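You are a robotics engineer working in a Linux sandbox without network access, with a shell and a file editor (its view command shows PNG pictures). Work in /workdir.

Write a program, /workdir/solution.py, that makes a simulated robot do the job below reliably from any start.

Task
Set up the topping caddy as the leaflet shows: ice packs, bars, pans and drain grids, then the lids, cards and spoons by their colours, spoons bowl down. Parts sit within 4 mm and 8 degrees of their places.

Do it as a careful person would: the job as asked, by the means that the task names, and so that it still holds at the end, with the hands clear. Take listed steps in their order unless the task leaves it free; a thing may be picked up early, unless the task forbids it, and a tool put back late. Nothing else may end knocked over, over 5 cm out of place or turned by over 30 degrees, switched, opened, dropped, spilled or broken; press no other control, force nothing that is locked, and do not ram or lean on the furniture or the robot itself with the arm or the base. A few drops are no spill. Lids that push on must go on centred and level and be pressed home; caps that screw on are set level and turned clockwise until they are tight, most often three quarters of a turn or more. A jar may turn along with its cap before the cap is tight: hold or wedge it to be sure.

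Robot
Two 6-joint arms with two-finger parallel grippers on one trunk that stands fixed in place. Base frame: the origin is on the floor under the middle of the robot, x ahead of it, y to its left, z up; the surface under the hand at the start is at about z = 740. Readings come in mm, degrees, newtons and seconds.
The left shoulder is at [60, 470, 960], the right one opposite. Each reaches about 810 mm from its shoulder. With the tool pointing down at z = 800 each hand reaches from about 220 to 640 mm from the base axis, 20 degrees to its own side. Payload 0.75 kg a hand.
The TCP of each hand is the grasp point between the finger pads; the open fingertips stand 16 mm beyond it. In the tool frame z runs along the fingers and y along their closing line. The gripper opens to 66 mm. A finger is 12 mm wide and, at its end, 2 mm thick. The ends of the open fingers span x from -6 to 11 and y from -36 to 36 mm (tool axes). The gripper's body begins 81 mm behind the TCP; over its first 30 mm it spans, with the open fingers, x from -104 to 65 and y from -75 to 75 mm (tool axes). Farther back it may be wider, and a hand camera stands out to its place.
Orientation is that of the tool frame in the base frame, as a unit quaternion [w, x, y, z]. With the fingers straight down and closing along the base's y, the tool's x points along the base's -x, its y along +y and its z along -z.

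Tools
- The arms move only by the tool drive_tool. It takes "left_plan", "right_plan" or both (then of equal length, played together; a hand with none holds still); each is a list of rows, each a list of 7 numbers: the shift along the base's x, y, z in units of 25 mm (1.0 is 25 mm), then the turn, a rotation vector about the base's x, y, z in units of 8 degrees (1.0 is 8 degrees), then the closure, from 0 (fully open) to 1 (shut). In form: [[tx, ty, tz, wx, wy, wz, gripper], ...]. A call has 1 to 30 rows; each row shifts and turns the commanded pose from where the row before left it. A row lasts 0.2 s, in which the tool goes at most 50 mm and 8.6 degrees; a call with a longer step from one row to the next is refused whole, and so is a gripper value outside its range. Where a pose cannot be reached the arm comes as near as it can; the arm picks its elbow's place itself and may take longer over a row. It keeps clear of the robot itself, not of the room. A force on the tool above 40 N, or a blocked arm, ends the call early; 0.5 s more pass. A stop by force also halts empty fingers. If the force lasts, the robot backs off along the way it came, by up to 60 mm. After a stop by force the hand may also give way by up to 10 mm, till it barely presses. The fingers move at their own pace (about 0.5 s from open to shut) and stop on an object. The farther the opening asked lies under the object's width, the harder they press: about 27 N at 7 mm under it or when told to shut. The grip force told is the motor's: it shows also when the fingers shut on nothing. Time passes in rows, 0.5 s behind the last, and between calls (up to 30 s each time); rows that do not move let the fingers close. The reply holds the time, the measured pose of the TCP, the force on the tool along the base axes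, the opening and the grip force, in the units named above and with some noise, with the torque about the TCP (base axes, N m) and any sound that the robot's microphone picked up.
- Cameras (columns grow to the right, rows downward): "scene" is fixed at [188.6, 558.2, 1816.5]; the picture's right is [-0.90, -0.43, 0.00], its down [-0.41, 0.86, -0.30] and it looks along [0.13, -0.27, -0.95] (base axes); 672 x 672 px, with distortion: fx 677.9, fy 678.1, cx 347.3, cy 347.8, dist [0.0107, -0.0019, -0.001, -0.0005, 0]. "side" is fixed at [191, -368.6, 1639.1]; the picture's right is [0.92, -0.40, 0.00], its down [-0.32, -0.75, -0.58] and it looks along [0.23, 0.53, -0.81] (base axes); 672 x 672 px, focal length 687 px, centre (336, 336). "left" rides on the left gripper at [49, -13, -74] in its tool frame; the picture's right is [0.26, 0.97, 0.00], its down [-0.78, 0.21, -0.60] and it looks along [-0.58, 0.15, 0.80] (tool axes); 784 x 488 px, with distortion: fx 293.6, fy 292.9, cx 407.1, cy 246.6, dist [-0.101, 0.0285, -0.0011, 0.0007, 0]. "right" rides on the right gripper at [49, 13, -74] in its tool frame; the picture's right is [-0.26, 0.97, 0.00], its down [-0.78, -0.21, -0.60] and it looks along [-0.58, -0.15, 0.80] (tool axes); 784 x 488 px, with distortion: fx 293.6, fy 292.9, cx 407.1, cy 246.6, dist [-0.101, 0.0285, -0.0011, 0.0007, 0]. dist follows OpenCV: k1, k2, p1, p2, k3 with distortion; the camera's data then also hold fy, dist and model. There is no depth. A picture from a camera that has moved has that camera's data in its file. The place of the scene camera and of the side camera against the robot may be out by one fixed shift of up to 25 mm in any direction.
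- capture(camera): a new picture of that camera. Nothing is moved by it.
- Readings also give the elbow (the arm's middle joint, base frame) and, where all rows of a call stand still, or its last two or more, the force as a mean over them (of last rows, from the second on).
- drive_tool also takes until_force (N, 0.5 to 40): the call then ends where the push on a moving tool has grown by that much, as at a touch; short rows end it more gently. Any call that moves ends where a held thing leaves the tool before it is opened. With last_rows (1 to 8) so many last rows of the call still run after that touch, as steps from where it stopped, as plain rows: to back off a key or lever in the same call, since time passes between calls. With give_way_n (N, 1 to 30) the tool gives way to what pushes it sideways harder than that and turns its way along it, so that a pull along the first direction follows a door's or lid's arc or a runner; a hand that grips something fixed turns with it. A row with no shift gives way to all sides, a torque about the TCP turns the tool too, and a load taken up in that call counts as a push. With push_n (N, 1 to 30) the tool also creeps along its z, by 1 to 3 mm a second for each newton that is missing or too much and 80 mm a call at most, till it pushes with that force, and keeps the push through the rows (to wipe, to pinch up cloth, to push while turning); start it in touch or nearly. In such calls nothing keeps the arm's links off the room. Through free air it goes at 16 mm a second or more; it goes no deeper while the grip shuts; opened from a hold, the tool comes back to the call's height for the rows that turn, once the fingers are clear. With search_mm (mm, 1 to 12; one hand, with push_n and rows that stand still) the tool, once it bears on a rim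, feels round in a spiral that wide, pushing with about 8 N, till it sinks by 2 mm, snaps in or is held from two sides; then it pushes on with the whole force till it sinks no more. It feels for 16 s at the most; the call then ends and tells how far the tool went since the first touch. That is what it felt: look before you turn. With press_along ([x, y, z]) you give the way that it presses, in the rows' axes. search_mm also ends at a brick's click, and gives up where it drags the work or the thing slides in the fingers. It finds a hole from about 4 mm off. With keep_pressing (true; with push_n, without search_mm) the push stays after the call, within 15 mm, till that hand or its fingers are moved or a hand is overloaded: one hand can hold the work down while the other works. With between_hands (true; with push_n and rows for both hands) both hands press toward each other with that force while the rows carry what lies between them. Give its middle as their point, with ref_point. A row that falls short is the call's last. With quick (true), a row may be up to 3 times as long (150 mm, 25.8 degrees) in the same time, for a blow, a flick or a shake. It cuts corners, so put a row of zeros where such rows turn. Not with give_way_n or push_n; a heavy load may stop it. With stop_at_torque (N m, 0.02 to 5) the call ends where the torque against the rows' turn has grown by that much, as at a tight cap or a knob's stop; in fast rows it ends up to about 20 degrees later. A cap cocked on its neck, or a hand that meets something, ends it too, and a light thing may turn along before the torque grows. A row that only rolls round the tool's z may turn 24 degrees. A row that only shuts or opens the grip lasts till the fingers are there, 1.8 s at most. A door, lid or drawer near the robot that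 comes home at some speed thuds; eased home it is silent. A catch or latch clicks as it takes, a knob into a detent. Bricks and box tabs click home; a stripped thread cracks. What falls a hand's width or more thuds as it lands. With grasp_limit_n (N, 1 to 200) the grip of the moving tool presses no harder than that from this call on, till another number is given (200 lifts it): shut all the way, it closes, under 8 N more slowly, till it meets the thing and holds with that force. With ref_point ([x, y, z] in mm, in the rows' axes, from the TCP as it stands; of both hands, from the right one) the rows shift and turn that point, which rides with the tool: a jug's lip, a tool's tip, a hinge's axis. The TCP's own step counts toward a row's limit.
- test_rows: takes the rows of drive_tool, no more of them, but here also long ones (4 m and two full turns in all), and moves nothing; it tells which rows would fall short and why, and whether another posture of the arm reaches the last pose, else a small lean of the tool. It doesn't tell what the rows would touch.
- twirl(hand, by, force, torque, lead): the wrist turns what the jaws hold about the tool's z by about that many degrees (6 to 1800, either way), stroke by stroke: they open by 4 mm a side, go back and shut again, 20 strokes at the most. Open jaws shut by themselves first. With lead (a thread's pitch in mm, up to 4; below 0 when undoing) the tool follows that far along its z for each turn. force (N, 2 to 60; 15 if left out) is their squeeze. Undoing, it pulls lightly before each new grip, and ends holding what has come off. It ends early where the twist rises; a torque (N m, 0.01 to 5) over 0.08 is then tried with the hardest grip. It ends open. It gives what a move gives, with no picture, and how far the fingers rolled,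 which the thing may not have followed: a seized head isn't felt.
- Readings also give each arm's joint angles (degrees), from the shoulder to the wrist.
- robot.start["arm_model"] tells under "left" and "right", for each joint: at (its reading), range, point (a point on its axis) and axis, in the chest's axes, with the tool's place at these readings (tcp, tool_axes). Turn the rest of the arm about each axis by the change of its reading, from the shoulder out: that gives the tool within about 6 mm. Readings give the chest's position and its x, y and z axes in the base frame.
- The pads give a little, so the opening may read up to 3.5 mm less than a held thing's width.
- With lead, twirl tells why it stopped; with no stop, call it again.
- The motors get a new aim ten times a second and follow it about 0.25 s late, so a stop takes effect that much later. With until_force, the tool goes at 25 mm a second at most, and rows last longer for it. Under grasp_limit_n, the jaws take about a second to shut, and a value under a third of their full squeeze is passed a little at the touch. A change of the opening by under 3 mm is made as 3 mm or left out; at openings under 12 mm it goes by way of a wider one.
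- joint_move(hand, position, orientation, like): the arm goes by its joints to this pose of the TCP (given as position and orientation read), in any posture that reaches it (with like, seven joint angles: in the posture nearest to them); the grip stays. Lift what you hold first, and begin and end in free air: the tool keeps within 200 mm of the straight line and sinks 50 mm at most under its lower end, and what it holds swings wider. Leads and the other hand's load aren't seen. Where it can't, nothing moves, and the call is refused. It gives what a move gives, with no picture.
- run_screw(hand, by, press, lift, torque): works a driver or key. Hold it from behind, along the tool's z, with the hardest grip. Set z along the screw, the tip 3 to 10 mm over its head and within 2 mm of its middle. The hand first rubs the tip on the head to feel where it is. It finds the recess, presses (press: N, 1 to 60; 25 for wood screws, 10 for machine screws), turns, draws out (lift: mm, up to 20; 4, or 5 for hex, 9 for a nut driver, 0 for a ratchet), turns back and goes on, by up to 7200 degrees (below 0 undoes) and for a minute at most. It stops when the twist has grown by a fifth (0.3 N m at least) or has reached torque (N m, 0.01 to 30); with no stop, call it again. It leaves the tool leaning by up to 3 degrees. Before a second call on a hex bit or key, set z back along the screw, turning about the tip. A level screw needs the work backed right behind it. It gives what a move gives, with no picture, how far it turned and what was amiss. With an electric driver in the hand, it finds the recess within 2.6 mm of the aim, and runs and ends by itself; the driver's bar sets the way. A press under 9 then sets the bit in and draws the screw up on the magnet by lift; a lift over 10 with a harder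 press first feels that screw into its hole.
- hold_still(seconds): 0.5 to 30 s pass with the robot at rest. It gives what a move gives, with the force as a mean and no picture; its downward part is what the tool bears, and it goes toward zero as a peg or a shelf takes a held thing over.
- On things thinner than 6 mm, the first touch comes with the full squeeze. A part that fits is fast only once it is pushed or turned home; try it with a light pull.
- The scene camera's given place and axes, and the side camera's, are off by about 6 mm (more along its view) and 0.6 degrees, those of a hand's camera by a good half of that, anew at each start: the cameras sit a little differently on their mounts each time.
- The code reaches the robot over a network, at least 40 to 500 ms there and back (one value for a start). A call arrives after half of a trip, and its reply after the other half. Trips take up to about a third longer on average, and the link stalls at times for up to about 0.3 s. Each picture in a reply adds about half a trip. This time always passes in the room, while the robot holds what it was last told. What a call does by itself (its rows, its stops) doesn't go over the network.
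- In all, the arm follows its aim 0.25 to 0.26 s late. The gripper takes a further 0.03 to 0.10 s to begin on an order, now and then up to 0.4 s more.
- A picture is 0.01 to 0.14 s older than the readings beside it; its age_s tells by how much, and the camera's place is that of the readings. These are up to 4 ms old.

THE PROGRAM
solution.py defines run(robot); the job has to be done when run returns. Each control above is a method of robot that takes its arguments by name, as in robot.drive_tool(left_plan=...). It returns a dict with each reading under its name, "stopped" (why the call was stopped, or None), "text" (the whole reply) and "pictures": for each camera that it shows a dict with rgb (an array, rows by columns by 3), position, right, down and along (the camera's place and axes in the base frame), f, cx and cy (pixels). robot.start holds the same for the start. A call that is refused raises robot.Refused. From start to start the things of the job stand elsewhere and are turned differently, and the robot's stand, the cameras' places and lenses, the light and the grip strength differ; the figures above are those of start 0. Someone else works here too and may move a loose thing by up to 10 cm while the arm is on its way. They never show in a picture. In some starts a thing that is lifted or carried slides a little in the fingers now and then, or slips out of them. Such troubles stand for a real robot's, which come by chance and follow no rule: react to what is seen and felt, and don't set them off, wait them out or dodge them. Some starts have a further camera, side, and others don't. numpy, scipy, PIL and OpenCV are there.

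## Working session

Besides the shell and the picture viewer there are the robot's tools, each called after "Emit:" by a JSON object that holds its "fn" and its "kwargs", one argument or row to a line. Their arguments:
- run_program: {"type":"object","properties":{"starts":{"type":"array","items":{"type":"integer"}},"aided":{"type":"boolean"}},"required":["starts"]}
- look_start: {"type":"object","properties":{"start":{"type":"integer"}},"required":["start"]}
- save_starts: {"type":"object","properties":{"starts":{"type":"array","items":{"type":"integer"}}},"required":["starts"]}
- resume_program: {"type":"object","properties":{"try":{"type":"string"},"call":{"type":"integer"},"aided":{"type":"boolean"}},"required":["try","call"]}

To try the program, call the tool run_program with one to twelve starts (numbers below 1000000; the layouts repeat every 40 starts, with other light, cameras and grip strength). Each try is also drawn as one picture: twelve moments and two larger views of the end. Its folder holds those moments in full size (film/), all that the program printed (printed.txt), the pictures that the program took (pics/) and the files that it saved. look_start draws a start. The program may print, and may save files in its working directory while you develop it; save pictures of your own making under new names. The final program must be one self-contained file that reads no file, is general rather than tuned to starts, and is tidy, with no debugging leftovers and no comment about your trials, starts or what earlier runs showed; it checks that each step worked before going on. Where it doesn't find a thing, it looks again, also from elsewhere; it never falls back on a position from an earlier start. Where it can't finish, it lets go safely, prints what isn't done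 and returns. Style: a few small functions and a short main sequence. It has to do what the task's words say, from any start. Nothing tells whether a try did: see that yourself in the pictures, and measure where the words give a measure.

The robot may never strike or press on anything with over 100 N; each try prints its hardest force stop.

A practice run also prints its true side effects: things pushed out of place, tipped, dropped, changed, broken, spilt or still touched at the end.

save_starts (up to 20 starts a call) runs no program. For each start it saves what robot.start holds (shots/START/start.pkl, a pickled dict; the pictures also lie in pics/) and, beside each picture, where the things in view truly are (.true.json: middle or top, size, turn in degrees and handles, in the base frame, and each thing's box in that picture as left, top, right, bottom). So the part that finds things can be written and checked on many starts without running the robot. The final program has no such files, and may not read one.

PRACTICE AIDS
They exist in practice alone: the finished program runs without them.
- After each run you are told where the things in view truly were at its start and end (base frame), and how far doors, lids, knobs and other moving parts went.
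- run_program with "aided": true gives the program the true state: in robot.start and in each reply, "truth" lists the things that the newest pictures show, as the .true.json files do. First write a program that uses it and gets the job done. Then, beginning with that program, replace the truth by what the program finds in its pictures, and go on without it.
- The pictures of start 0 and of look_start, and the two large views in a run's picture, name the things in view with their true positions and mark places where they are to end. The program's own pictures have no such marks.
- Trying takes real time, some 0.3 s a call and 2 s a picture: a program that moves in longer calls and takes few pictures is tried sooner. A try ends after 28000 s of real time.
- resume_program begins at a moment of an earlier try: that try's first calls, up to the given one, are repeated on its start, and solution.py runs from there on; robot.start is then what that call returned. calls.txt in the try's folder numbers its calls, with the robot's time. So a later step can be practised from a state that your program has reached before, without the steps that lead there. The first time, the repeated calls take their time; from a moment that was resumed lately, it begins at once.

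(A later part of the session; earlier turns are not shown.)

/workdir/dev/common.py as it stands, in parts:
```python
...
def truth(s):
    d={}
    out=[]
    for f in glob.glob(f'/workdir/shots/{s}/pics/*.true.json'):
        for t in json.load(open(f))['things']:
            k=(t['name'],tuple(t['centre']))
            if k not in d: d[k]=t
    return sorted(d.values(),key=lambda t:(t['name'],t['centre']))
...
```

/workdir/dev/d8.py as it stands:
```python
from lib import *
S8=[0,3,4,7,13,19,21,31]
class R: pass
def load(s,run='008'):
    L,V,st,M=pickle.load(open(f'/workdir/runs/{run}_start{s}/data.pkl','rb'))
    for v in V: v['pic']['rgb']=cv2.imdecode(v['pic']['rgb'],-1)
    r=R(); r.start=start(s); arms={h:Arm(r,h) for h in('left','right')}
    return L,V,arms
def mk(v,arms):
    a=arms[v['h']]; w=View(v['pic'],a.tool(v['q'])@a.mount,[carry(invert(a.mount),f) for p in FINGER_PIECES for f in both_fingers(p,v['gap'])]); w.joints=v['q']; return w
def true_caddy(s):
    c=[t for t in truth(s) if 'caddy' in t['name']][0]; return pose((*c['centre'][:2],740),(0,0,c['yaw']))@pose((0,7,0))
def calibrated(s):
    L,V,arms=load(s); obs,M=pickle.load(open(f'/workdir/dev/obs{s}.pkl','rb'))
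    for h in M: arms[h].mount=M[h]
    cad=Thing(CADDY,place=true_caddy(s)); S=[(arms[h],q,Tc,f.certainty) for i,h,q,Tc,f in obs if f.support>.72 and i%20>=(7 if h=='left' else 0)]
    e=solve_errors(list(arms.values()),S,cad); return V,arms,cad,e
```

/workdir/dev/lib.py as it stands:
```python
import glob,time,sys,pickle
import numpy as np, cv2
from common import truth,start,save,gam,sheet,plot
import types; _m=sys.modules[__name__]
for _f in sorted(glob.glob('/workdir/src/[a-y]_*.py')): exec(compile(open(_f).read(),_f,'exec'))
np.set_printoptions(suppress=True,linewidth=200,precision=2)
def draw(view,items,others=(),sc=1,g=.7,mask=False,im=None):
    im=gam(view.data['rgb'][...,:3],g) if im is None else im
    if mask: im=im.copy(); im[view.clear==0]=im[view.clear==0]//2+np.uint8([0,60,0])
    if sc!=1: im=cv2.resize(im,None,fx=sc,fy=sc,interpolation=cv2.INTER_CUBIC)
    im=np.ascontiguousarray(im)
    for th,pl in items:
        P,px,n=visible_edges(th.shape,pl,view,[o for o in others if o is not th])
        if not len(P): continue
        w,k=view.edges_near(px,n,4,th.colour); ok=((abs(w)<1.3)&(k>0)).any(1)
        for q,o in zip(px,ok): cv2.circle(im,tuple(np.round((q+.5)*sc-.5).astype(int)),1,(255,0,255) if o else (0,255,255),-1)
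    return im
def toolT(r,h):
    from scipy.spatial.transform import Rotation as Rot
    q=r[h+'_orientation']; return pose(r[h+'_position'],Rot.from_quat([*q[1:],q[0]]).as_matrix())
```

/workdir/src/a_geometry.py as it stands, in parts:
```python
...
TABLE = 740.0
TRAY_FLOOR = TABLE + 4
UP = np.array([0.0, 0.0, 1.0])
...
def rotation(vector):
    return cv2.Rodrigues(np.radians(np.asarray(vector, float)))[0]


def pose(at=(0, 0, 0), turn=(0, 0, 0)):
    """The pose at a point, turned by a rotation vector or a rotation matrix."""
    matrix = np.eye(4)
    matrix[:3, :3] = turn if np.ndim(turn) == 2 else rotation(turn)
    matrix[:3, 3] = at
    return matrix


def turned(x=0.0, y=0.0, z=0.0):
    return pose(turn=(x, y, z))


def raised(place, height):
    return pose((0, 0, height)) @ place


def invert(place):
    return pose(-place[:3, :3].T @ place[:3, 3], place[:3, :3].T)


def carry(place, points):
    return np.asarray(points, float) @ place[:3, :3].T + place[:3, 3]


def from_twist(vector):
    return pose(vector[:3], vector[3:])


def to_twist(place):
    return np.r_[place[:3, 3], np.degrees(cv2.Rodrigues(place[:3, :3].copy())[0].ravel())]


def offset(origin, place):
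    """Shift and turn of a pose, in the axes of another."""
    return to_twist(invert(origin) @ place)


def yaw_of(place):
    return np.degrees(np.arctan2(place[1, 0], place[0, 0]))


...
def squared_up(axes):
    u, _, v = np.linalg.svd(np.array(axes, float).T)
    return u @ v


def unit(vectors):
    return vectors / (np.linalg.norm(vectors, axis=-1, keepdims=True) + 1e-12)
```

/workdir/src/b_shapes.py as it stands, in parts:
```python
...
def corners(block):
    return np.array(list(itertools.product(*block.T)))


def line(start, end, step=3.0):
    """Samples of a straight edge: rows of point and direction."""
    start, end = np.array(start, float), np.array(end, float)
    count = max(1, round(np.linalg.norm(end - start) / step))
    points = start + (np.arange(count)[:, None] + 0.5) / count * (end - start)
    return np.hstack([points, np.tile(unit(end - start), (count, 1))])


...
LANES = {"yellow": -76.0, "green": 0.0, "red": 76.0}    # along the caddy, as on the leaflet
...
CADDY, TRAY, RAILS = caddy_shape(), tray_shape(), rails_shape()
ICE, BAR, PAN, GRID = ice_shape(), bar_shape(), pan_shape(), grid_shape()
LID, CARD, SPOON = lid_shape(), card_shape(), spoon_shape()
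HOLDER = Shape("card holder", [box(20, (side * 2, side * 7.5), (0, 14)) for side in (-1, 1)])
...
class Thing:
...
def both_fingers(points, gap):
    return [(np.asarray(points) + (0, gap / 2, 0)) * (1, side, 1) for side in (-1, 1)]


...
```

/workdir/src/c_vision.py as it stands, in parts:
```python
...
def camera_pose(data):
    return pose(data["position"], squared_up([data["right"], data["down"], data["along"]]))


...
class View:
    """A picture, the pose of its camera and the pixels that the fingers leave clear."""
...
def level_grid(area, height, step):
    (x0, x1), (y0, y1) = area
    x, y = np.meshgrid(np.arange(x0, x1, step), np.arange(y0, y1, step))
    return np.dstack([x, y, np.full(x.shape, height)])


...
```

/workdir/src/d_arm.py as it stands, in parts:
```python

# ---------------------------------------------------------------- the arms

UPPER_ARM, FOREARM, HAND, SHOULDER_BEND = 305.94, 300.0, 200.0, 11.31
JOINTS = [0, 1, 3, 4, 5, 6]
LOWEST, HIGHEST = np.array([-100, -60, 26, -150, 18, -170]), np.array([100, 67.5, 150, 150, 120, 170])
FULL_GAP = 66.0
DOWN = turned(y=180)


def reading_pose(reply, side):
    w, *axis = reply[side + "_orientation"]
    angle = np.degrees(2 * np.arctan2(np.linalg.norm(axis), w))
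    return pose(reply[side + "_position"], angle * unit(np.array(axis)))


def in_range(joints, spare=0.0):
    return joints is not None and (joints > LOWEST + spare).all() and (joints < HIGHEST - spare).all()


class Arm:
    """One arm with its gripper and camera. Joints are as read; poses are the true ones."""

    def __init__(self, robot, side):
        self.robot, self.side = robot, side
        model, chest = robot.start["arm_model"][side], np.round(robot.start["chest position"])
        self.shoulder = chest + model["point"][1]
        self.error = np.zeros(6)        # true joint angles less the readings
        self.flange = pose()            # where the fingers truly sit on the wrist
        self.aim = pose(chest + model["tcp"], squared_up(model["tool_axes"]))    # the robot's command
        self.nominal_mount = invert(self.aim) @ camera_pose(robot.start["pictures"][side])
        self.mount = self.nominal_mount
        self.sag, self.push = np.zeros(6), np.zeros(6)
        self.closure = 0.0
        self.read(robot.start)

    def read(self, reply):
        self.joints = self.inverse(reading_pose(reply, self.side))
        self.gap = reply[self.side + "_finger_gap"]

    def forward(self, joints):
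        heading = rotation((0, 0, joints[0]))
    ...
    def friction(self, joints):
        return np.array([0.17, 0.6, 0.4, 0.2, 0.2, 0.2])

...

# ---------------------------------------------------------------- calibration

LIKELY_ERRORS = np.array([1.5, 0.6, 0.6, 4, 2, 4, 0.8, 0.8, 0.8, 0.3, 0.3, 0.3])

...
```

View /workdir/v/a.png

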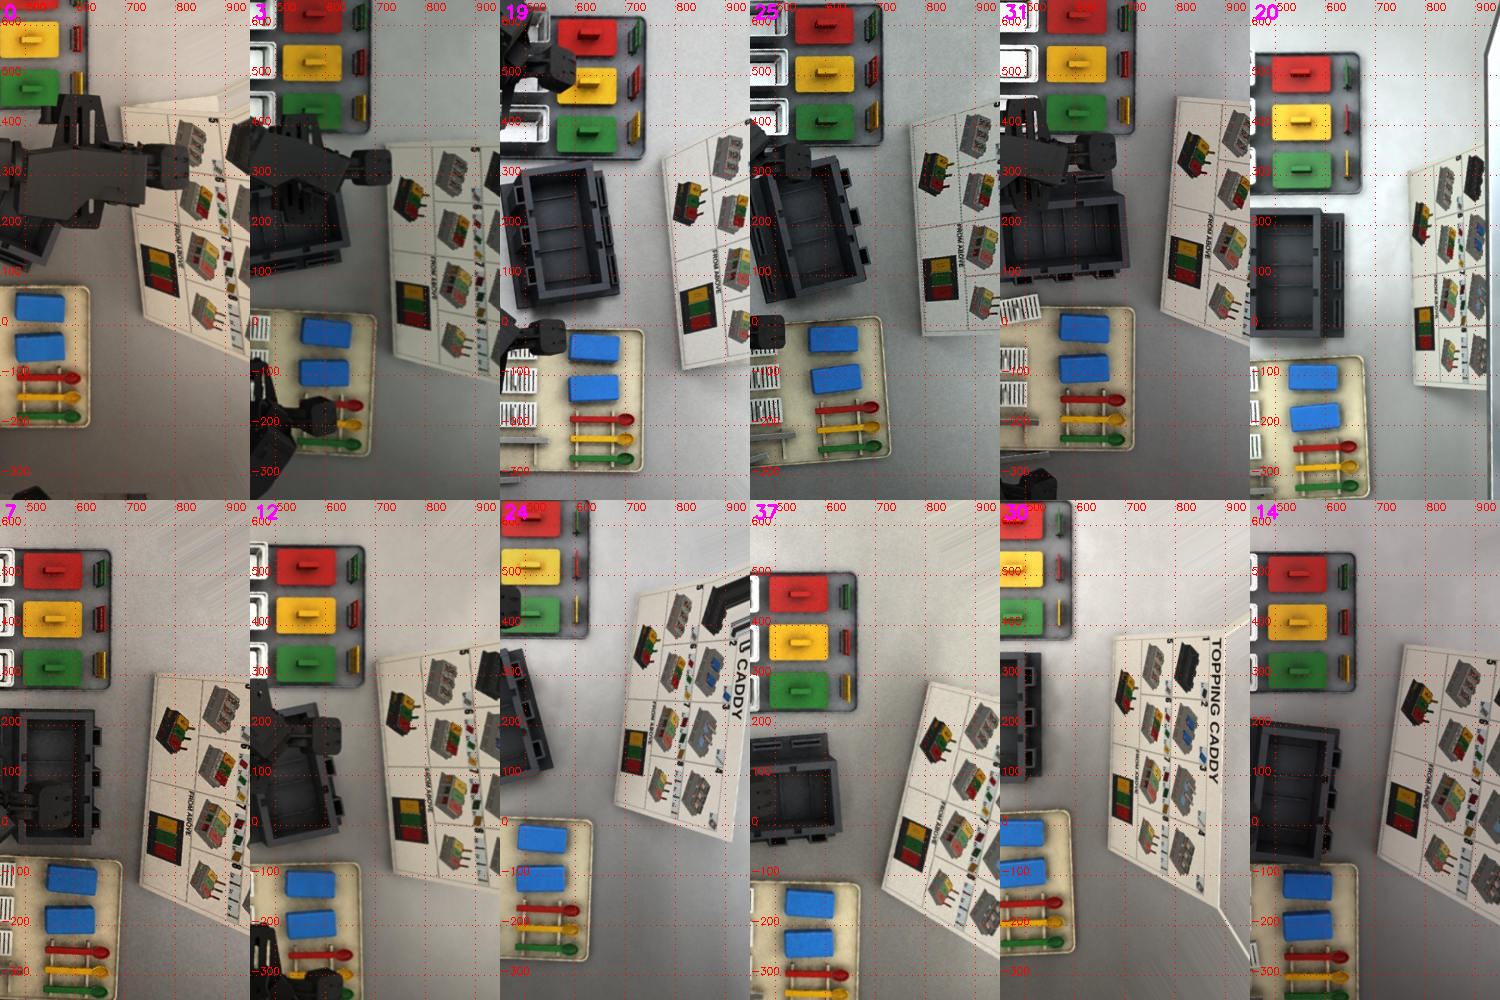

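```bash
cd /workdir/src; python - <<'E'
s=open('d_arm.py').read()
cal=s[s.index("\n\n# ---------------------------------------------------------------- calibration"):]
open('d_arm.py','w').write('''

# ---------------------------------------------------------------- the arms

UPPER_ARM, FOREARM, HAND, SHOULDER_BEND = 305.94, 300.0, 200.0, 11.31
LOWEST, HIGHEST = np.array([-100, -60, 22, -150, 14, -172]), np.array([100, 69, 150, 150, 122, 172])
FULL_GAP = 66.0
DOWN = turned(y=180)


class Trouble(Exception):
    """A step did not go as it should."""


def reading_pose(reply, side):
    w, *axis = reply[side + "_orientation"]
    angle = np.degrees(2 * np.arctan2(np.linalg.norm(axis), w))
    return pose(reply[side + "_position"], angle * unit(np.array(axis)))


def strain(joints):
    """How awkward postures are: endless beyond the joints' limits."""
    spare = np.minimum(joints - LOWEST, HIGHEST - joints)
    cost = 3 * np.exp(-spare / (5, 2, 5, 20, 8, 6)).sum(-1) + (joints[..., 5] / 200) ** 2
    return np.where((spare > 0).all(-1), cost, np.inf)


def backed(tool, distance):
    return tool @ pose((0, 0, -distance))


class Arm:
    """One arm with its gripper and camera. Joints are as read; poses are the true ones."""

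    def __init__(self, robot, side):
        self.robot, self.side = robot, side
        model, chest = robot.start["arm_model"][side], np.round(robot.start["chest position"])
        self.shoulder = chest + model["point"][1]
        self.error = np.zeros(6)        # true joint angles less the readings
        self.flange = pose()            # where the fingers truly sit on the wrist
        self.aim = pose(chest + model["tcp"], squared_up(model["tool_axes"]))    # the robot's command
        self.nominal_mount = invert(self.aim) @ camera_pose(robot.start["pictures"][side])
        self.mount = self.nominal_mount
        self.push = np.zeros(6)         # which way each joint was last driven
        self.opening = FULL_GAP
        self.held = None                # the thing in the fingers, placed in tool axes
        self.read(robot.start)
        self.sag = -self.lead(self.joints, 0)

    def read(self, reply):
        self.joints = self.inverse(reading_pose(reply, self.side))
        self.gap = reply[self.side + "_finger_gap"]

    def forward(self, joints):
        heading = rotation((0, 0, joints[0]))
        upper = heading @ rotation((0, joints[1] + SHOULDER_BEND, 0))
        fore = heading @ rotation((0, joints[1] + joints[2], 0))
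        tool = fore @ rotation((0, 0, joints[3])) @ rotation((0, joints[4], 0)) @ rotation((0, 0, joints[5]))
        return pose(self.shoulder + UPPER_ARM * upper[:, 2] + FOREARM * fore[:, 2] + HAND * tool[:, 2], tool)

    def inverse(self, places):
        x, y, z = np.moveaxis(places[..., :3, 3] - HAND * places[..., :3, 2] - self.shoulder, -1, 0)
        span = np.sqrt(x * x + y * y + z * z)
        heading, slope = np.arctan2(y, x), np.arctan2(np.hypot(x, y), z)
        upper, fore = (np.arccos(np.clip((a * a + span * span - b * b) / (2 * a * span), -1, 1))
                       for a, b in ((UPPER_ARM, FOREARM), (FOREARM, UPPER_ARM)))
        side = np.stack([-np.sin(heading), np.cos(heading), 0 * heading], -1)
        along = np.sin(slope + fore)[..., None] * np.cross(side, UP) + np.cos(slope + fore)[..., None] * UP
        rest = np.stack([np.cross(side, along), side, along], -2) @ places[..., :3, :3]
        angles = [heading, slope - upper, upper + fore, np.arctan2(rest[..., 1, 2], rest[..., 0, 2]),
                  np.arccos(np.clip(rest[..., 2, 2], -1, 1)), np.arctan2(rest[..., 2, 1], -rest[..., 2, 0])]
        return np.degrees(np.stack(angles, -1)) + (0, -SHOULDER_BEND, SHOULDER_BEND, 0, 0, 0)

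    def tool(self, joints=None):
        return self.forward((self.joints if joints is None else joints) + self.error) @ self.flange

    def joints_for(self, tools):
        return self.inverse(tools @ invert(self.flange)) - self.error

    def nearest_joints(self, tool):
        """Joints for a pose; one that is too far away is drawn in toward the shoulder."""
        inward = unit((self.shoulder - tool[:3, 3]) * (1, 1, 0))
        joints = self.joints_for(np.array([pose(inward * step) @ tool for step in np.arange(0, 120, 0.5)]))
        within = (joints[:, 2] > LOWEST[2] - 2) & (joints[:, 1] < HIGHEST[1] + 0.5)
        return np.clip(joints[np.argmax(within)], LOWEST - 2, HIGHEST + 2)

    def over(self, heading, radius, height, lean=0.0):
        """A pose that points down, placed by its bearing and distance from the shoulder."""
        return pose((*self.shoulder[:2], TABLE + height), (0, 0, heading)) @ pose((radius, 0, 0), (0, 180 - lean, 0))

    def look(self):
        data = self.robot.capture(camera=self.side)["pictures"][self.side]
        self.joints = self.inverse(camera_pose(data) @ invert(self.nominal_mount))
        fingers = [carry(invert(self.mount), finger)
                   for piece in FINGER_PIECES for finger in both_fingers(piece, self.gap)]
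        return View(data, self.tool() @ self.mount, fingers)

    @staticmethod
    def lead(joints, push):
        """How far a command must run ahead of the joints, against their weight and friction."""
        upper, fore = np.sin(np.radians([joints[1] + SHOULDER_BEND, joints[1] + joints[2]]))
        weight = np.array([0, -0.8 * upper - 0.4 * fore, -0.6 * fore, 0, 0, 0])
        return weight + push * np.array([0.15, 0.4 + 0.45 * upper, 0.33, 0.17, 0.17, 0.17])

    def drive(self, aims, openings):
        """Sends the command through some poses, one row each."""
        rows = []
        for aim, opening in zip(aims, openings):
            step = np.r_[aim[:3, 3] - self.aim[:3, 3], to_twist(aim @ invert(self.aim))[3:]]
            parts = int(max(np.linalg.norm(step[:3]) / 49, np.linalg.norm(step[3:]) / 8.4)) + 1
            rows += [[*map(float, step / parts / (25, 25, 25, 8, 8, 8)), float(1 - opening / FULL_GAP)]] * parts
            self.aim, self.opening = aim, opening
        for first in range(0, len(rows), 30):
            reply = self.robot.drive_tool(**{self.side + "_plan": rows[first:first + 30]})
            self.read(reply)
            if reply["stopped"]:
                self.push = np.zeros(6)
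                self.aim = self.forward(self.joints + self.sag + self.lead(self.joints, 0))
                raise Trouble(f"the {self.side} arm was stopped: {reply['stopped']}")

    def grip(self, opening):
        self.drive([self.aim] * 3, [opening] * 3)

    def follow(self, path, speed=35, first=None, then=None, free=True):
        """Moves along joint angles at some mm a row, with the fingers set first or afterwards.

        In free air, what the joints fall short by is learned for the next move.
        """
        path = np.vstack([self.joints, path])
        tools = [self.forward(joints) for joints in path]
        steps = np.array([offset(a, b) for a, b in zip(tools, tools[1:])]).reshape(-1, 2, 3)
        run = np.r_[0, np.cumsum((np.linalg.norm(steps, axis=2) / (speed, 7.5)).max(1) + 1e-6)]
        pace = np.r_[0.3, 0.7, np.ones(int(run[-1])), 0.7, 0.3] if run[-1] > 0.5 else np.array([0.6, 0.4])
        rows = np.stack([np.interp(np.cumsum(pace) / pace.sum() * run[-1], run, column) for column in path.T], 1)
        aims, last = [self.aim] * (2 if first is not None else 0), self.joints
        for joints in rows:
            moved = abs(joints - last) > 0.03
            self.push, last = np.where(moved, np.sign(joints - last), self.push), np.where(moved, joints, last)
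            aims.append(self.forward(joints + self.sag + self.lead(joints, self.push)))
        openings = [self.opening if first is None else first] * (len(aims) + 1) + [then] * (2 if then else 0)
        self.drive(aims + aims[-1:] * 3, openings)
        if free:
            self.sag = self.sag + np.clip(path[-1] - self.joints, -1.5, 1.5)

    def line_to(self, tool, start=None):
        """Joints along the straight way to a pose."""
        start = self.tool() if start is None else start
        way = offset(start, tool)
        shares = np.linspace(0, 1, 2 + int(np.linalg.norm(way[:3]) / 8))[1:]
        return np.array([self.nearest_joints(start @ from_twist(share * way)) for share in shares])

    def slide(self, tool, speed=18, **options):
        self.follow(self.line_to(tool), speed, **options)

    def miss(self, tool, points):
        """How far points that ride on the tool are from where a pose puts them: sideways, and up."""
        misses = carry(self.tool(), points) - carry(tool, points)
        return np.linalg.norm(misses[:, :2], axis=1).max(), misses[:, 2].mean()

    def settle(self, tool, points, within):
        """Goes to a pose and corrects until the points are within some mm of it."""
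        for _ in range(5):
            self.slide(tool)
            aside, above = self.miss(tool, points)
            if aside < within and abs(above) < 2 * within:
                break
'''+cal)
E
cat > e_table.py <<'E'


# ---------------------------------------------------------------- what stands on the table

MAP_CORNER, MAP_SIZE = np.array([0, -800]), (1700, 1000)
PAD = pose((2.6, 0, 11))    # the middle of the pads, in tool axes


def outline_points(vertices, step):
    """Points along all the lines between some vertices."""
    lines = [line(a, b, step)[:, :3] for a, b in itertools.combinations(vertices, 2)]
    return np.vstack([vertices, *lines])


FINGER_POINTS = np.vstack([outline_points(FINGER_PIECES[0], 12), *FINGER_PIECES[1:]])
BODY_POINTS = np.array([(x, y, -81) for x in np.linspace(-104, 65, 9) for y in np.linspace(-75, 75, 9)
                        if abs(x) < 45 or abs(y) < 40]
                       + [(x, y, z) for x in (35, 65) for y in (-30, 0, 30) for z in (-66, -111)]
                       + [(-104, y, -150) for y in (-40, 0, 40)])


def hand_points(gap, held=None):
    """Points on a gripper and on what it holds, in tool axes."""
    points = [*both_fingers(FINGER_POINTS, gap), BODY_POINTS]
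    if held:
        points.append(carry(held.place, outline_points(corners(held.shape.bounds), 15)))
    return np.vstack(points)


def heights_at(relief, points):
    cells = np.clip(np.rint(points[..., :2] - MAP_CORNER), 0, (MAP_SIZE[1] - 1, MAP_SIZE[0] - 1)).astype(int)
    return relief[cells[..., 1], cells[..., 0]]


def clearance(relief, tool, points):
    points = carry(tool, points)
    return (points[:, 2] - heights_at(relief, points)).min()


def levelled(place, height):
    return pose((*place[:2, 3], height), (0, 0, yaw_of(place)))


def overlap(a, b):
    """The share of the smaller thing's footprint that lies on the other's."""
    def footprint(thing):
        return cv2.convexHull(carry(thing.place, corners(thing.shape.bounds))[:, :2].astype(np.float32))
    a, b = footprint(a), footprint(b)
    return cv2.intersectConvexConvex(a, b)[0] / min(cv2.contourArea(a), cv2.contourArea(b))


class Table:
    """The things whose places are known."""

    def __init__(self):
        self.caddy = Thing(CADDY)
        self.things = [self.caddy]

    def placed(self, but=None):
        return [thing for thing in self.things if thing.place is not None and thing is not but]

    def of_kind(self, shape, colour=None):
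        return [thing for thing in self.things if thing.shape is shape and thing.colour == colour]

    def in_caddy(self, thing):
        middle = carry(invert(self.caddy.place) @ thing.place, thing.shape.bounds.mean(0))
        return thing.shape is not TRAY and (abs(middle - CADDY.bounds.mean(0))[:2] < (122, 101)).all()

    def move_caddy(self, place):
        """Takes a new pose for the caddy and all that is in it."""
        change = place @ invert(self.caddy.place)
        for thing in [thing for thing in self.placed() if self.in_caddy(thing)]:
            thing.place = change @ thing.place

    def extent(self):
        """The part of the table that the trays and the caddy span: rows x and y."""
        points = np.vstack([carry(thing.place, corners(thing.shape.bounds))
                            for thing in self.placed() if thing.shape in (TRAY, CADDY)])
        return np.array([points.min(0), points.max(0)]).T[:2]

    def relief(self, margin=0, but=None):
        """The height of the highest thing within a margin of each square mm."""
        relief = np.full(MAP_SIZE, TABLE, np.float32)
        blocks = [carry(thing.place, corners(block)) for thing in self.placed(but) for block in thing.shape.blocks]
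        for block in sorted(blocks, key=lambda block: block[:, 2].max()):
            hull = cv2.convexHull(np.rint(16 * (block[:, :2] - MAP_CORNER)).astype(np.int32))
            cv2.fillConvexPoly(relief, hull, float(block[:, 2].max()), shift=4)
        if self.of_kind(TRAY):    # the leaflet leans back behind the trays
            beyond = MAP_CORNER[0] + np.arange(MAP_SIZE[1]) - self.extent()[0, 1] - 25
            np.maximum(relief, TABLE + 2.5 * beyond.astype(np.float32), out=relief)
        else:
            np.maximum(relief, TABLE + 100, out=relief)
        return cv2.dilate(relief, np.ones((2 * margin + 1,) * 2, np.uint8)) if margin else relief


def route(table, arm, goal):
    """Joints that lead up, across and down to a posture, clear of all that is known."""
    relief, points = table.relief(15), hand_points(max(arm.gap, arm.opening), arm.held)
    start, end = arm.tool(), arm.tool(goal)
    for level in min(start[2, 3], end[2, 3]) + np.arange(0, 300, 15):
        up, down = (arm.line_to(raised(tool, max(level - tool[2, 3], 0)), tool) for tool in (start, end))
        across = np.linspace(up[-1], down[-1], 3 + int(abs(up[-1] - down[-1]).max() / 3))
        if min(clearance(relief, arm.tool(joints), points) for joints in across) > 20:
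            break
    return np.vstack([up, across, down[::-1], goal])


def travel(table, arm, goal, **options):
    arm.follow(route(table, arm, goal), **options)


def park(table, arm):
    goal = arm.joints_for(arm.over(np.sign(arm.shoulder[1]) * 10, 280, 240))
    if abs(goal - arm.joints).max() > 8:
        travel(table, arm, goal)


def viewpoint(table, arm, target, distance, lean=0, roll=0, spin=0):
    """A posture, as near as can be to the one asked, whose camera has a point in clear view."""
    relief, points = table.relief(15), hand_points(FULL_GAP, arm.held)
    heading = np.degrees(np.arctan2(*(target - arm.shoulder)[1::-1]))
    ray = arm.mount[:3, :3] @ unit(np.array([0, -0.35, 1]))
    options = itertools.product(range(-20, 61, 5), range(0, 300, 25), (1, 0.5, 0))
    for tilt, extra, share in sorted(options, key=lambda o: abs(o[0] - lean) + 0.2 * o[1] - 30 * o[2]):
        tool = turned(z=heading) @ turned(share * roll, -tilt) @ turned(z=share * spin) @ DOWN
        tool[:3, 3] = target - carry(tool, arm.mount[:3, 3] + (distance + extra) * ray)
        joints = arm.joints_for(tool)
        if strain(joints) < 2.5 and clearance(relief, tool, points) > 25:
            return joints
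    raise Trouble(f"the {arm.side} hand cannot look at {target.round()}")
E
cat > f_plan.py <<'E'


# ---------------------------------------------------------------- planning

@dataclass(eq=False)
class Grasp:
    tool: np.ndarray    # the tool in the thing's axes as the fingers shut,
    held: np.ndarray    # and once the jaws have squared the thing up
    width: float
    cost: float

    @property
    def opening(self):
        return min(self.width + 11, FULL_GAP)


def grasps(pinches, width, shifts=(0,), most_lean=40, rolls=(0,), twists=(0,)):
    """Ways to pinch a thing. A pinch has z along the fingers and y along their closing line.

    Shifts go toward the camera's side, so that it sees the thing's end; the first is the best.
    """
    found = []
    for pinch, flip, shift, lean, roll, twist in itertools.product(
            pinches, (0, 180), shifts, range(-most_lean, most_lean + 1, 5), rolls, twists):
        middle, tip = pinch @ turned(z=flip) @ pose((shift, 0, 0)), turned(y=lean) @ invert(PAD)
        cost = (lean / 25) ** 2 + (roll / 7) ** 2 + (twist / 7) ** 2 + abs(shift - shifts[0]) / 15
        found.append(Grasp(middle @ turned(z=twist) @ turned(x=roll) @ tip, middle @ tip, width, cost))
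    return found


def across_x(*point):
    return pose(point, (0, 0, 90)) @ DOWN


def across_y(*point):
    return pose(point) @ DOWN


SOME = (0, -6, 6, -12, 12)
GRASPS = {
    ICE: grasps([across_x(0, 0, 12)], 50, (6, -15, 25), 45, SOME, (0, -8, 8, -16, 16)),
    BAR: grasps([across_x(0, 0, 8.5)], 12, (18, 5, 30, 42), 40),
    PAN: grasps([across_y(0, side * 56.15, 47.3) for side in (-1, 1)], 2.7, (0,), 30, SOME),
    GRID: grasps([across_y(0, 0, 19)], 5, (0,), 30, SOME, (0, -10, 10)),
    LID: grasps([across_x(0, 0, 21)], 12, (11,), 45),
    CARD: grasps([across_y(0, 0, 29)], 3, (0,), 40, (*SOME, -18, 18)),
    SPOON: grasps([across_x(0, -5, 6.5)], 12, (0,), 35)}
SPOON_END = pose((0, 50, 5), (90, 0, 0))
END_GRASPS = grasps([SPOON_END], 5, most_lean=50) + grasps([SPOON_END @ turned(z=90)], 12, most_lean=50)


def stand_off(relief, tool):
    """A pose behind a grasp where the open hand is clear and can look."""
    points = hand_points(FULL_GAP)
    for distance in (55, 75, 95, 120):
        if clearance(relief, backed(tool, distance), points) > 10:
            break
    return backed(tool, distance)


def grasp_costs(relief, arm, options, place, lift, taking):
    """What each grasp costs an arm at a thing's pose, from where it must rise by lift."""
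    tools = place @ np.array([grasp.tool if taking else grasp.held for grasp in options])
    costs = np.max([strain(arm.joints_for(tools)) for tools in (tools, raised(tools, lift), backed(tools, 55))], 0)
    for index in np.flatnonzero(np.isfinite(costs)):
        room = clearance(relief, tools[index], hand_points(options[index].opening))
        costs[index] += np.inf if room < 0.5 else 2 / (room + 0.5)
    return costs


def relief_with(table, thing, place):
    """The relief as it will be with a thing at another place."""
    before, thing.place = thing.place, place
    relief, thing.place = table.relief(), before
    return relief


def placing_costs(table, arm, thing, options, goal, depth):
    """What each grasp costs at a goal, and which of its like poses suits the grasp best."""
    relief, goals = relief_with(table, thing, goal), np.array([goal @ turned(z=turn) for turn in goal_turns(thing)])
    costs = np.array([grasp_costs(relief, arm, options, place, depth + 10, False) for place in goals])
    return costs.min(0) + [grasp.cost for grasp in options], goals[costs.argmin(0)]


def goal_turns(thing):
    """The turns that a thing may be put down with; a card keeps its words to the front."""
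    return (0,) if thing.shape is CARD else thing.shape.turns


def free_spots(table, thing):
    """Poses where a thing can lie flat, well away from all else."""
    relief, (x, y) = table.relief(but=thing), table.extent()
    half = thing.shape.bounds[1, :2] + (14, 8)
    floor = level_grid(np.c_[-half, half + 1], 0, 3).reshape(-1, 3)
    spots = []
    for yaw in range(0, 180, 15):
        points = level_grid((x, y), 0, 10).reshape(-1, 1, 3) + carry(turned(z=yaw), floor[[0, -1]])
        for middle in points[(points[..., 0] > x[0]).all(1)].mean(1):
            heights = heights_at(relief, middle + carry(turned(z=yaw), floor[::37]))
            if np.ptp(heights) < 1.5 and heights[0] < TRAY_FLOOR + 3:
                heights = heights_at(relief, middle + carry(turned(z=yaw), floor))
                if np.ptp(heights) < 1.5:
                    ground = TRAY_FLOOR if heights[0] > TABLE + 1 else TABLE
                    spots += [pose((*middle[:2], ground), (0, 0, yaw + turn)) for turn in (0, 180)]
    return np.array(spots).reshape(-1, 4, 4)


def best_few(costs, count):
    return [index for index in np.argsort(costs)[:count] if np.isfinite(costs[index])]


def plan_relay(table, giver, taker, thing, taking, placing):
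    """A grasp for one arm, and a spot where the other can take the thing over."""
    options, spots = GRASPS[thing.shape], free_spots(table, thing)
    firsts = best_few(taking + [grasp.cost for grasp in options], 6)
    seconds = best_few(placing, 8)
    if not (len(spots) and firsts and seconds):
        return np.inf, None, None
    give, take = (np.array([strain(arm.joints_for(spots @ options[index].held)) + costs[index] for index in chosen])
                  for arm, chosen, costs in ((giver, firsts, taking + [grasp.cost for grasp in options]),
                                             (taker, seconds, placing)))
    total = give.min(0) + take.min(0) + 0.5 * (spots[:, 2, 3] == TABLE)
    for index in best_few(total, 150):
        first, second = options[firsts[give[:, index].argmin()]], options[seconds[take[:, index].argmin()]]
        relief = relief_with(table, thing, spots[index])
        if all(np.isfinite(grasp_costs(relief, arm, [grasp], spots[index], 15, False))
               for arm, grasp in ((giver, first), (taker, second))):
            return total[index], first, spots[index]
    return np.inf, None, None


def hands_apart(first, second):
    """How near two grippers come to each other on one thing."""
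    a, b = (carry(grasp.held, hand_points(grasp.opening + 10))[::2] for grasp in (first, second))
    return np.sqrt(((a[:, None] - b) ** 2).sum(2).min())


def plan_meeting(table, giver, taker, held, grasp):
    """Where a spoon that one hand holds can be taken by the other: its cost and pose."""
    relief = table.relief(15)
    turns = [turned(z=yaw) @ turned(y=tilt) @ turned(z=spin) @ turned(x=90)
             for yaw in range(0, 360, 20) for tilt in (10, 30, 50, 70) for spin in range(0, 360, 20)]
    places = np.array([pose((x, y, TABLE + z)) @ np.array(turns)
                       for x in (330, 400, 470) for y in (-100, -30, 40) for z in (110, 150, 200)]).reshape(-1, 4, 4)
    costs = (places[:, 2, 3] - TABLE) / 100
    for arm, tool in ((giver, held), (taker, grasp.held)):
        costs = costs + np.maximum(*(strain(arm.joints_for(backed(places @ tool, back))) for back in (0, 90)))
    for index in best_few(costs, 300):
        if all(clearance(relief, places[index] @ tool, hand_points(30, Thing(SPOON, place=invert(tool)))) > 25
               for tool in (held, grasp.held)):
            return costs[index], places[index]
    return np.inf, None
E
cat > /workdir/dev/worlds.py <<'E'
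from d8 import *
def world(s,rng=None):
    T=Table(); T.caddy.place=true_caddy(s); tr=truth(s); get=lambda n:[t for t in tr if n in t['name']]
    def P(t,z=None,turn=0): return pose((*t['centre'][:2],t['foot_top_z'][0] if z is None else z),(0,0,t['yaw']+turn))
    def add(sh,c,p): T.things.append(Thing(sh,c,p)); return p
    for t in get('ice'): add(ICE,'blue',P(t))
    for t in get('pan bar'): add(BAR,None,P(t,t['centre'][2]-6))
    pans=[add(PAN,None,P(t)) for t in get('topping pan')]
    y=add(LID,'yellow',P(get('yellow pan')[0])); g=add(LID,'green',P(get('green pan')[0])); add(LID,'red',y@invert(g)@y if abs(offset(y,g)[5])<2 else y@pose((-94,0,0)))
    a=add(CARD,'yellow',P(get('cheese')[0])); b=add(CARD,'green',P(get('chives')[0])); c=add(CARD,'red',pose((a[:3,3]+b[:3,3])/2,a[:3,:3]))
    for p in(a,b,c): add(HOLDER,None,p)
    add(TRAY,None,levelled(c,740)@pose((0,-139,0)))
    y=add(SPOON,'yellow',P(get('yellow top')[0],747.5)); add(SPOON,'green',P(get('green top')[0],747.5)); add(SPOON,'red',y@pose((38,0,0)))
    tray=levelled(y,740)@turned(z=180)@pose((-75,-87.5,0)); add(TRAY,None,tray); add(RAILS,None,tray)
    for t in get('grid'): add(GRID,None,P(t,744 if t['tilt']<2 else 746))
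    add(GRID,None,tray@pose((27,-85,4)))
    r=R(); r.start=start(s); arms=[Arm(r,h) for h in('left','right')]
    if rng is not None:
        for a in arms: a.error=rng.normal(size=6)*[1,.2,.2,3,1.3,2.5]
    return T,arms
E
cat > /workdir/dev/t.py <<'E'
from worlds import *
cv2.setNumThreads(1)
SL=[(ICE,'blue',pose((x,0,10)),60) for x in(-50,50)]+[(BAR,None,pose((x,0,58)),12) for x in(-38,38)]+[(PAN,None,pose((x,0,34)),36) for x in LANES.values()]+[(GRID,None,pose((x,0,37)),47) for x in LANES.values()]
SL+=[(LID,c,pose((x,0,76)),8) for c,x in LANES.items()]+[(CARD,c,pose((x,-96.1,10)),16) for c,x in LANES.items()]+[(SPOON,c,pose((x,74.1,72.5),(90,0,0))@pose((0,0,-4.5)),60) for c,x in LANES.items()]
for s in map(int,sys.argv[1:]):
    T,(L,Rr)=world(s); used=[]; out=[]; t0=time.time()
    for sh,c,seat,depth in SL:
        goal=T.caddy.place@seat; rel=T.relief(); best=(np.inf,None,'--')
        cand=[t for t in T.of_kind(sh,c) if t not in used]
        if sh is SPOON:
            th=cand[0]; tk=grasp_costs(rel,Rr,GRASPS[sh],th.place,15,True); pl=np.minimum(*[placing_costs(T,L,th,END_GRASPS,goal@turned(y=k),depth)[0] for k in(0,0)])
            best=(tk.min()+pl.min(),th,'h%.1f+%.1f'%(tk.min(),pl.min()))
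        else:
            th=min(cand,key=lambda t:np.linalg.norm(t.place[:3,3]-L.shoulder)); pl,_=placing_costs(T,L,th,GRASPS[sh],goal,depth); d=(pl+grasp_costs(rel,L,GRASPS[sh],th.place,15,True)).min()
            best=(d,th,'%.1f'%d)
            if d>6:
                tk=grasp_costs(rel,Rr,GRASPS[sh],th.place,15,True); c2=plan_relay(T,Rr,L,th,tk,pl)[0]
                if c2<d: best=(c2,th,'r%.1f'%c2)
                elif d>99: best=(d,th,'XX(%.0f,%.0f)'%(pl.min(),tk.min()))
        th.place=goal; used.append(th); out.append(best[2])
    print(s,round(yaw_of(T.caddy.place)),' '.join(out),'%.0fs'%(time.time()-t0),flush=True)
E
cd ../dev; (timeout 550 python t.py `seq 0 19` > o1.txt 2>&1 &  timeout 550 python t.py `seq 20 39` > o2.txt 2>&1; wait); cat o1.txt o2.txt
```

```text
0 -22 5.0 r2.4 r0.9 r0.9 1.4 1.3 1.2 0.9 0.8 1.7 1.0 1.0 1.0 0.7 0.8 0.7 h0.5+0.1 h0.4+0.1 h0.5+0.1 4s
1 180 r2.9 r1.5 r1.1 r1.1 1.4 1.3 1.3 1.4 4.2 r1.5 1.0 0.9 0.8 0.7 0.6 0.7 h0.4+0.8 h0.4+0.2 h0.4+0.1 6s
2 -164 XX(1,1) XX(1,0) XX(0,0) XX(0,0) 1.4 1.3 1.3 XX(1,0) XX(1,0) XX(0,0) 1.2 0.8 0.8 1.7 0.8 1.0 h0.4+2.3 h0.4+1.1 h0.4+0.5 8s
3 11 XX(1,1) XX(1,0) XX(0,0) XX(0,0) 1.4 1.3 1.3 1.2 2.6 r1.2 0.8 0.8 0.8 0.8 1.2 1.4 h0.5+0.1 h0.5+0.1 h0.6+0.1 6s
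4 5 XX(1,2) XX(1,0) XX(0,0) XX(0,inf) 1.3 1.3 1.4 2.7 9.4 XX(1,0) 0.8 0.8 1.3 4.1 4.7 7.3 h0.6+0.1 h0.5+0.1 h0.7+0.2 8s
5 -85 r11.3 r2.8 XX(0,0) XX(0,0) 1.4 1.4 1.3 1.0 2.0 5.8 0.8 0.8 0.8 0.9 1.1 0.8 h0.5+0.1 h0.4+0.3 h0.6+0.9 5s
6 83 XX(1,1) XX(1,0) r2.4 XX(0,0) 1.3 1.4 1.3 4.2 XX(0,0) XX(0,0) 0.9 0.8 0.8 XX(inf,inf) 1.4 1.0 h0.4+0.1 h0.4+0.1 h0.4+0.1 9s
7 -91 r3.8 r3.8 r1.0 r1.8 1.4 1.4 2.0 3.7 r1.9 r3.2 0.8 1.0 3.0 1.0 0.7 0.8 h0.4+0.8 h0.4+1.7 h0.5+4.3 7s
8 -88 XX(1,1) XX(3,0) r1.2 r1.5 1.3 1.4 2.0 9.0 XX(1,0) XX(2,0) 0.8 1.0 2.6 5.1 3.9 4.0 h0.5+0.6 h0.5+1.7 h0.5+4.6 8s
9 15 XX(1,0) XX(1,0) XX(0,0) XX(0,0) 1.4 1.4 1.3 3.1 XX(0,0) XX(1,0) 0.8 0.8 1.1 1.3 4.4 XX(inf,inf) h0.4+0.1 h0.4+0.1 h0.4+0.2 9s
10 -93 XX(1,1) XX(1,0) r1.0 XX(0,inf) 1.4 1.4 1.4 2.7 XX(0,0) XX(1,0) 0.8 0.8 1.2 1.3 0.8 0.8 h0.4+0.3 h0.4+0.8 h0.4+2.2 6s
11 -101 r3.0 r1.5 r1.1 r1.1 1.5 1.4 1.5 1.4 3.2 r1.4 0.8 0.8 0.8 0.8 0.8 0.7 h0.4+0.1 h0.4+0.3 h0.4+0.8 5s
12 -78 r3.1 r3.2 r1.0 r1.3 1.3 1.4 2.0 3.4 r1.6 r2.5 0.8 0.9 3.7 1.3 0.8 0.9 h0.4+0.3 h0.4+1.2 h0.4+3.3 7s
13 -81 r2.3 r3.7 r1.0 r1.8 1.3 1.4 2.1 3.1 r1.6 r2.7 0.8 1.0 3.8 1.2 0.7 0.8 h0.4+0.4 h0.4+1.6 h0.4+4.6 6s
14 -97 r3.4 r3.7 r1.1 XX(0,inf) 1.4 1.4 2.0 3.4 r2.0 r3.1 0.8 1.0 2.8 1.3 0.8 0.8 h0.4+0.8 h0.4+1.8 h0.4+3.9 6s
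15 -21 XX(1,1) XX(1,0) XX(0,0) XX(0,1) 1.3 1.3 1.3 0.9 2.0 5.7 0.9 0.9 0.9 0.8 1.1 0.8 h0.5+0.1 h0.5+0.1 h0.6+0.1 5s
16 -101 r3.3 r2.1 r1.0 r1.1 1.4 1.4 1.5 3.2 r1.7 r2.5 0.8 0.9 1.3 1.3 0.8 0.8 h0.4+0.6 h0.4+1.2 h0.4+2.4 7s
17 -84 r3.0 r6.2 r1.0 r2.1 1.4 1.5 2.5 r1.6 r1.9 r3.3 0.8 1.2 XX(3,inf) 1.6 0.8 1.0 h0.4+0.6 h0.4+2.2 h0.4+7.4 9s
18 -90 XX(1,1) XX(1,0) XX(0,0) XX(0,0) 1.4 1.4 1.7 3.4 XX(0,0) XX(1,0) 0.8 0.9 1.9 0.9 0.7 0.7 h0.4+0.3 h0.4+1.0 h0.4+3.2 7s
19 99 r9.3 r3.1 XX(0,0) XX(0,1) 1.6 1.3 1.4 2.6 r3.7 r3.6 1.7 0.9 0.8 XX(inf,inf) 8.1 4.5 h0.6+0.3 h0.5+0.1 h0.7+0.1 9s
20 89 r4.4 r1.6 r1.2 r1.0 1.7 1.4 1.4 2.7 r1.7 r1.6 1.9 0.9 0.8 XX(inf,inf) XX(inf,inf) 3.8 h0.4+0.3 h0.4+0.1 h0.5+0.1 10s
21 -175 XX(1,1) XX(1,0) XX(0,0) XX(0,inf) 1.6 1.3 1.3 6.0 XX(0,0) XX(0,0) 1.8 0.9 0.8 1.4 0.8 0.8 h0.4+3.3 h0.4+1.1 h0.4+0.3 7s
22 -90 XX(1,1) XX(1,0) r1.1 r1.2 1.5 1.4 1.3 1.1 2.5 r1.1 0.8 0.8 0.9 0.7 0.8 0.7 h0.4+0.1 h0.4+0.1 h0.4+0.5 6s
23 -92 r6.3 r2.0 r2.7 XX(0,0) 1.5 1.4 1.3 0.9 1.3 3.0 0.8 0.8 0.8 0.8 0.8 0.7 h0.4+0.1 h0.4+0.2 h0.5+0.6 5s
24 -75 XX(1,1) XX(1,0) r1.7 r3.4 1.4 1.4 1.3 0.9 1.7 4.5 0.9 0.9 0.9 0.8 0.8 0.7 h0.4+0.1 h0.4+0.1 h0.4+0.2 5s
25 -77 r6.6 r5.2 r1.4 r2.7 1.3 1.3 2.2 3.1 r2.0 r2.9 0.8 1.0 3.3 4.1 4.0 3.9 h0.6+0.5 h0.5+1.7 h0.6+5.6 7s
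26 -97 r5.1 r2.3 r2.3 XX(0,0) 1.5 1.4 1.3 0.9 1.3 2.8 0.8 0.8 0.8 0.8 0.8 0.7 h0.4+0.1 h0.4+0.1 h0.5+0.4 5s
27 11 XX(1,1) XX(1,0) XX(0,0) XX(0,1) 1.4 1.3 1.3 4.4 XX(0,0) XX(1,0) 0.8 0.8 1.1 1.3 2.8 XX(inf,inf) h0.4+0.1 h0.4+0.1 h0.4+0.2 9s
28 -89 r2.9 r8.4 r1.1 r1.8 1.4 1.5 2.7 r1.6 r2.1 r3.9 0.8 1.3 XX(3,inf) 1.6 0.8 1.0 h0.4+0.8 h0.4+2.5 h0.4+inf 9s
29 -90 XX(1,2) XX(1,0) XX(0,0) XX(0,1) 1.4 1.4 1.3 1.0 1.9 4.6 0.8 0.8 0.8 0.9 1.1 0.8 h0.5+0.1 h0.4+0.2 h0.6+0.5 5s
30 -90 r4.3 r2.0 r1.7 r2.4 1.5 1.4 1.3 0.9 1.4 3.2 0.8 0.8 0.8 0.8 0.8 0.7 h0.4+0.1 h0.4+0.1 h0.5+0.2 5s
31 -175 XX(2,inf) XX(1,1) XX(0,0) XX(0,1) 1.9 1.3 1.3 1.8 3.4 r2.3 3.9 0.9 0.8 4.0 4.8 3.8 h0.7+2.8 h0.6+0.8 h0.9+0.2 5s
32 -87 r5.1 r1.6 r1.3 r1.3 1.5 1.3 1.5 1.3 2.4 r1.2 0.8 0.8 0.9 0.7 0.8 0.7 h0.4+0.1 h0.4+0.2 h0.4+0.8 6s
33 -102 XX(1,1) XX(1,0) XX(0,0) XX(0,0) 1.4 1.4 1.4 3.3 XX(1,0) XX(1,0) 0.8 0.8 1.2 1.3 0.8 0.8 h0.4+0.5 h0.4+1.0 h0.4+2.1 6s
34 -97 XX(1,1) XX(1,0) XX(0,0) XX(0,0) 1.4 1.3 1.4 1.6 3.7 r3.1 0.8 0.8 0.8 1.0 0.9 0.8 h0.5+0.1 h0.4+0.3 h0.5+0.8 6s
35 -87 XX(1,inf) XX(1,1) XX(0,0) XX(0,0) 1.4 1.4 1.3 1.0 3.4 r2.2 0.8 0.8 0.9 3.9 4.7 3.9 h0.7+0.1 h0.6+0.4 h0.9+1.2 6s
36 -91 r7.0 r2.3 r2.4 r2.5 1.4 1.4 1.3 1.1 2.3 r1.3 0.8 0.8 0.8 0.9 1.1 0.8 h0.5+0.1 h0.5+0.3 h0.6+0.8 6s
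37 -176 XX(3,0) XX(1,0) r1.3 r1.0 2.1 1.3 1.2 XX(2,0) XX(1,0) XX(0,0) 3.8 1.0 0.8 2.0 0.8 0.9 h0.4+5.0 h0.4+1.7 h0.4+0.5 7s
38 -161 XX(1,1) XX(1,0) XX(0,0) XX(0,0) 1.4 1.4 1.3 1.7 4.5 r4.0 0.8 0.8 0.8 0.9 0.8 0.9 h0.4+0.8 h0.4+0.3 h0.5+0.1 6s
39 -85 r3.2 r1.6 r1.2 r1.2 1.4 1.3 1.5 1.3 3.1 r1.3 0.8 0.8 0.9 0.7 0.7 0.7 h0.4+0.1 h0.4+0.2 h0.4+0.9 6s
```

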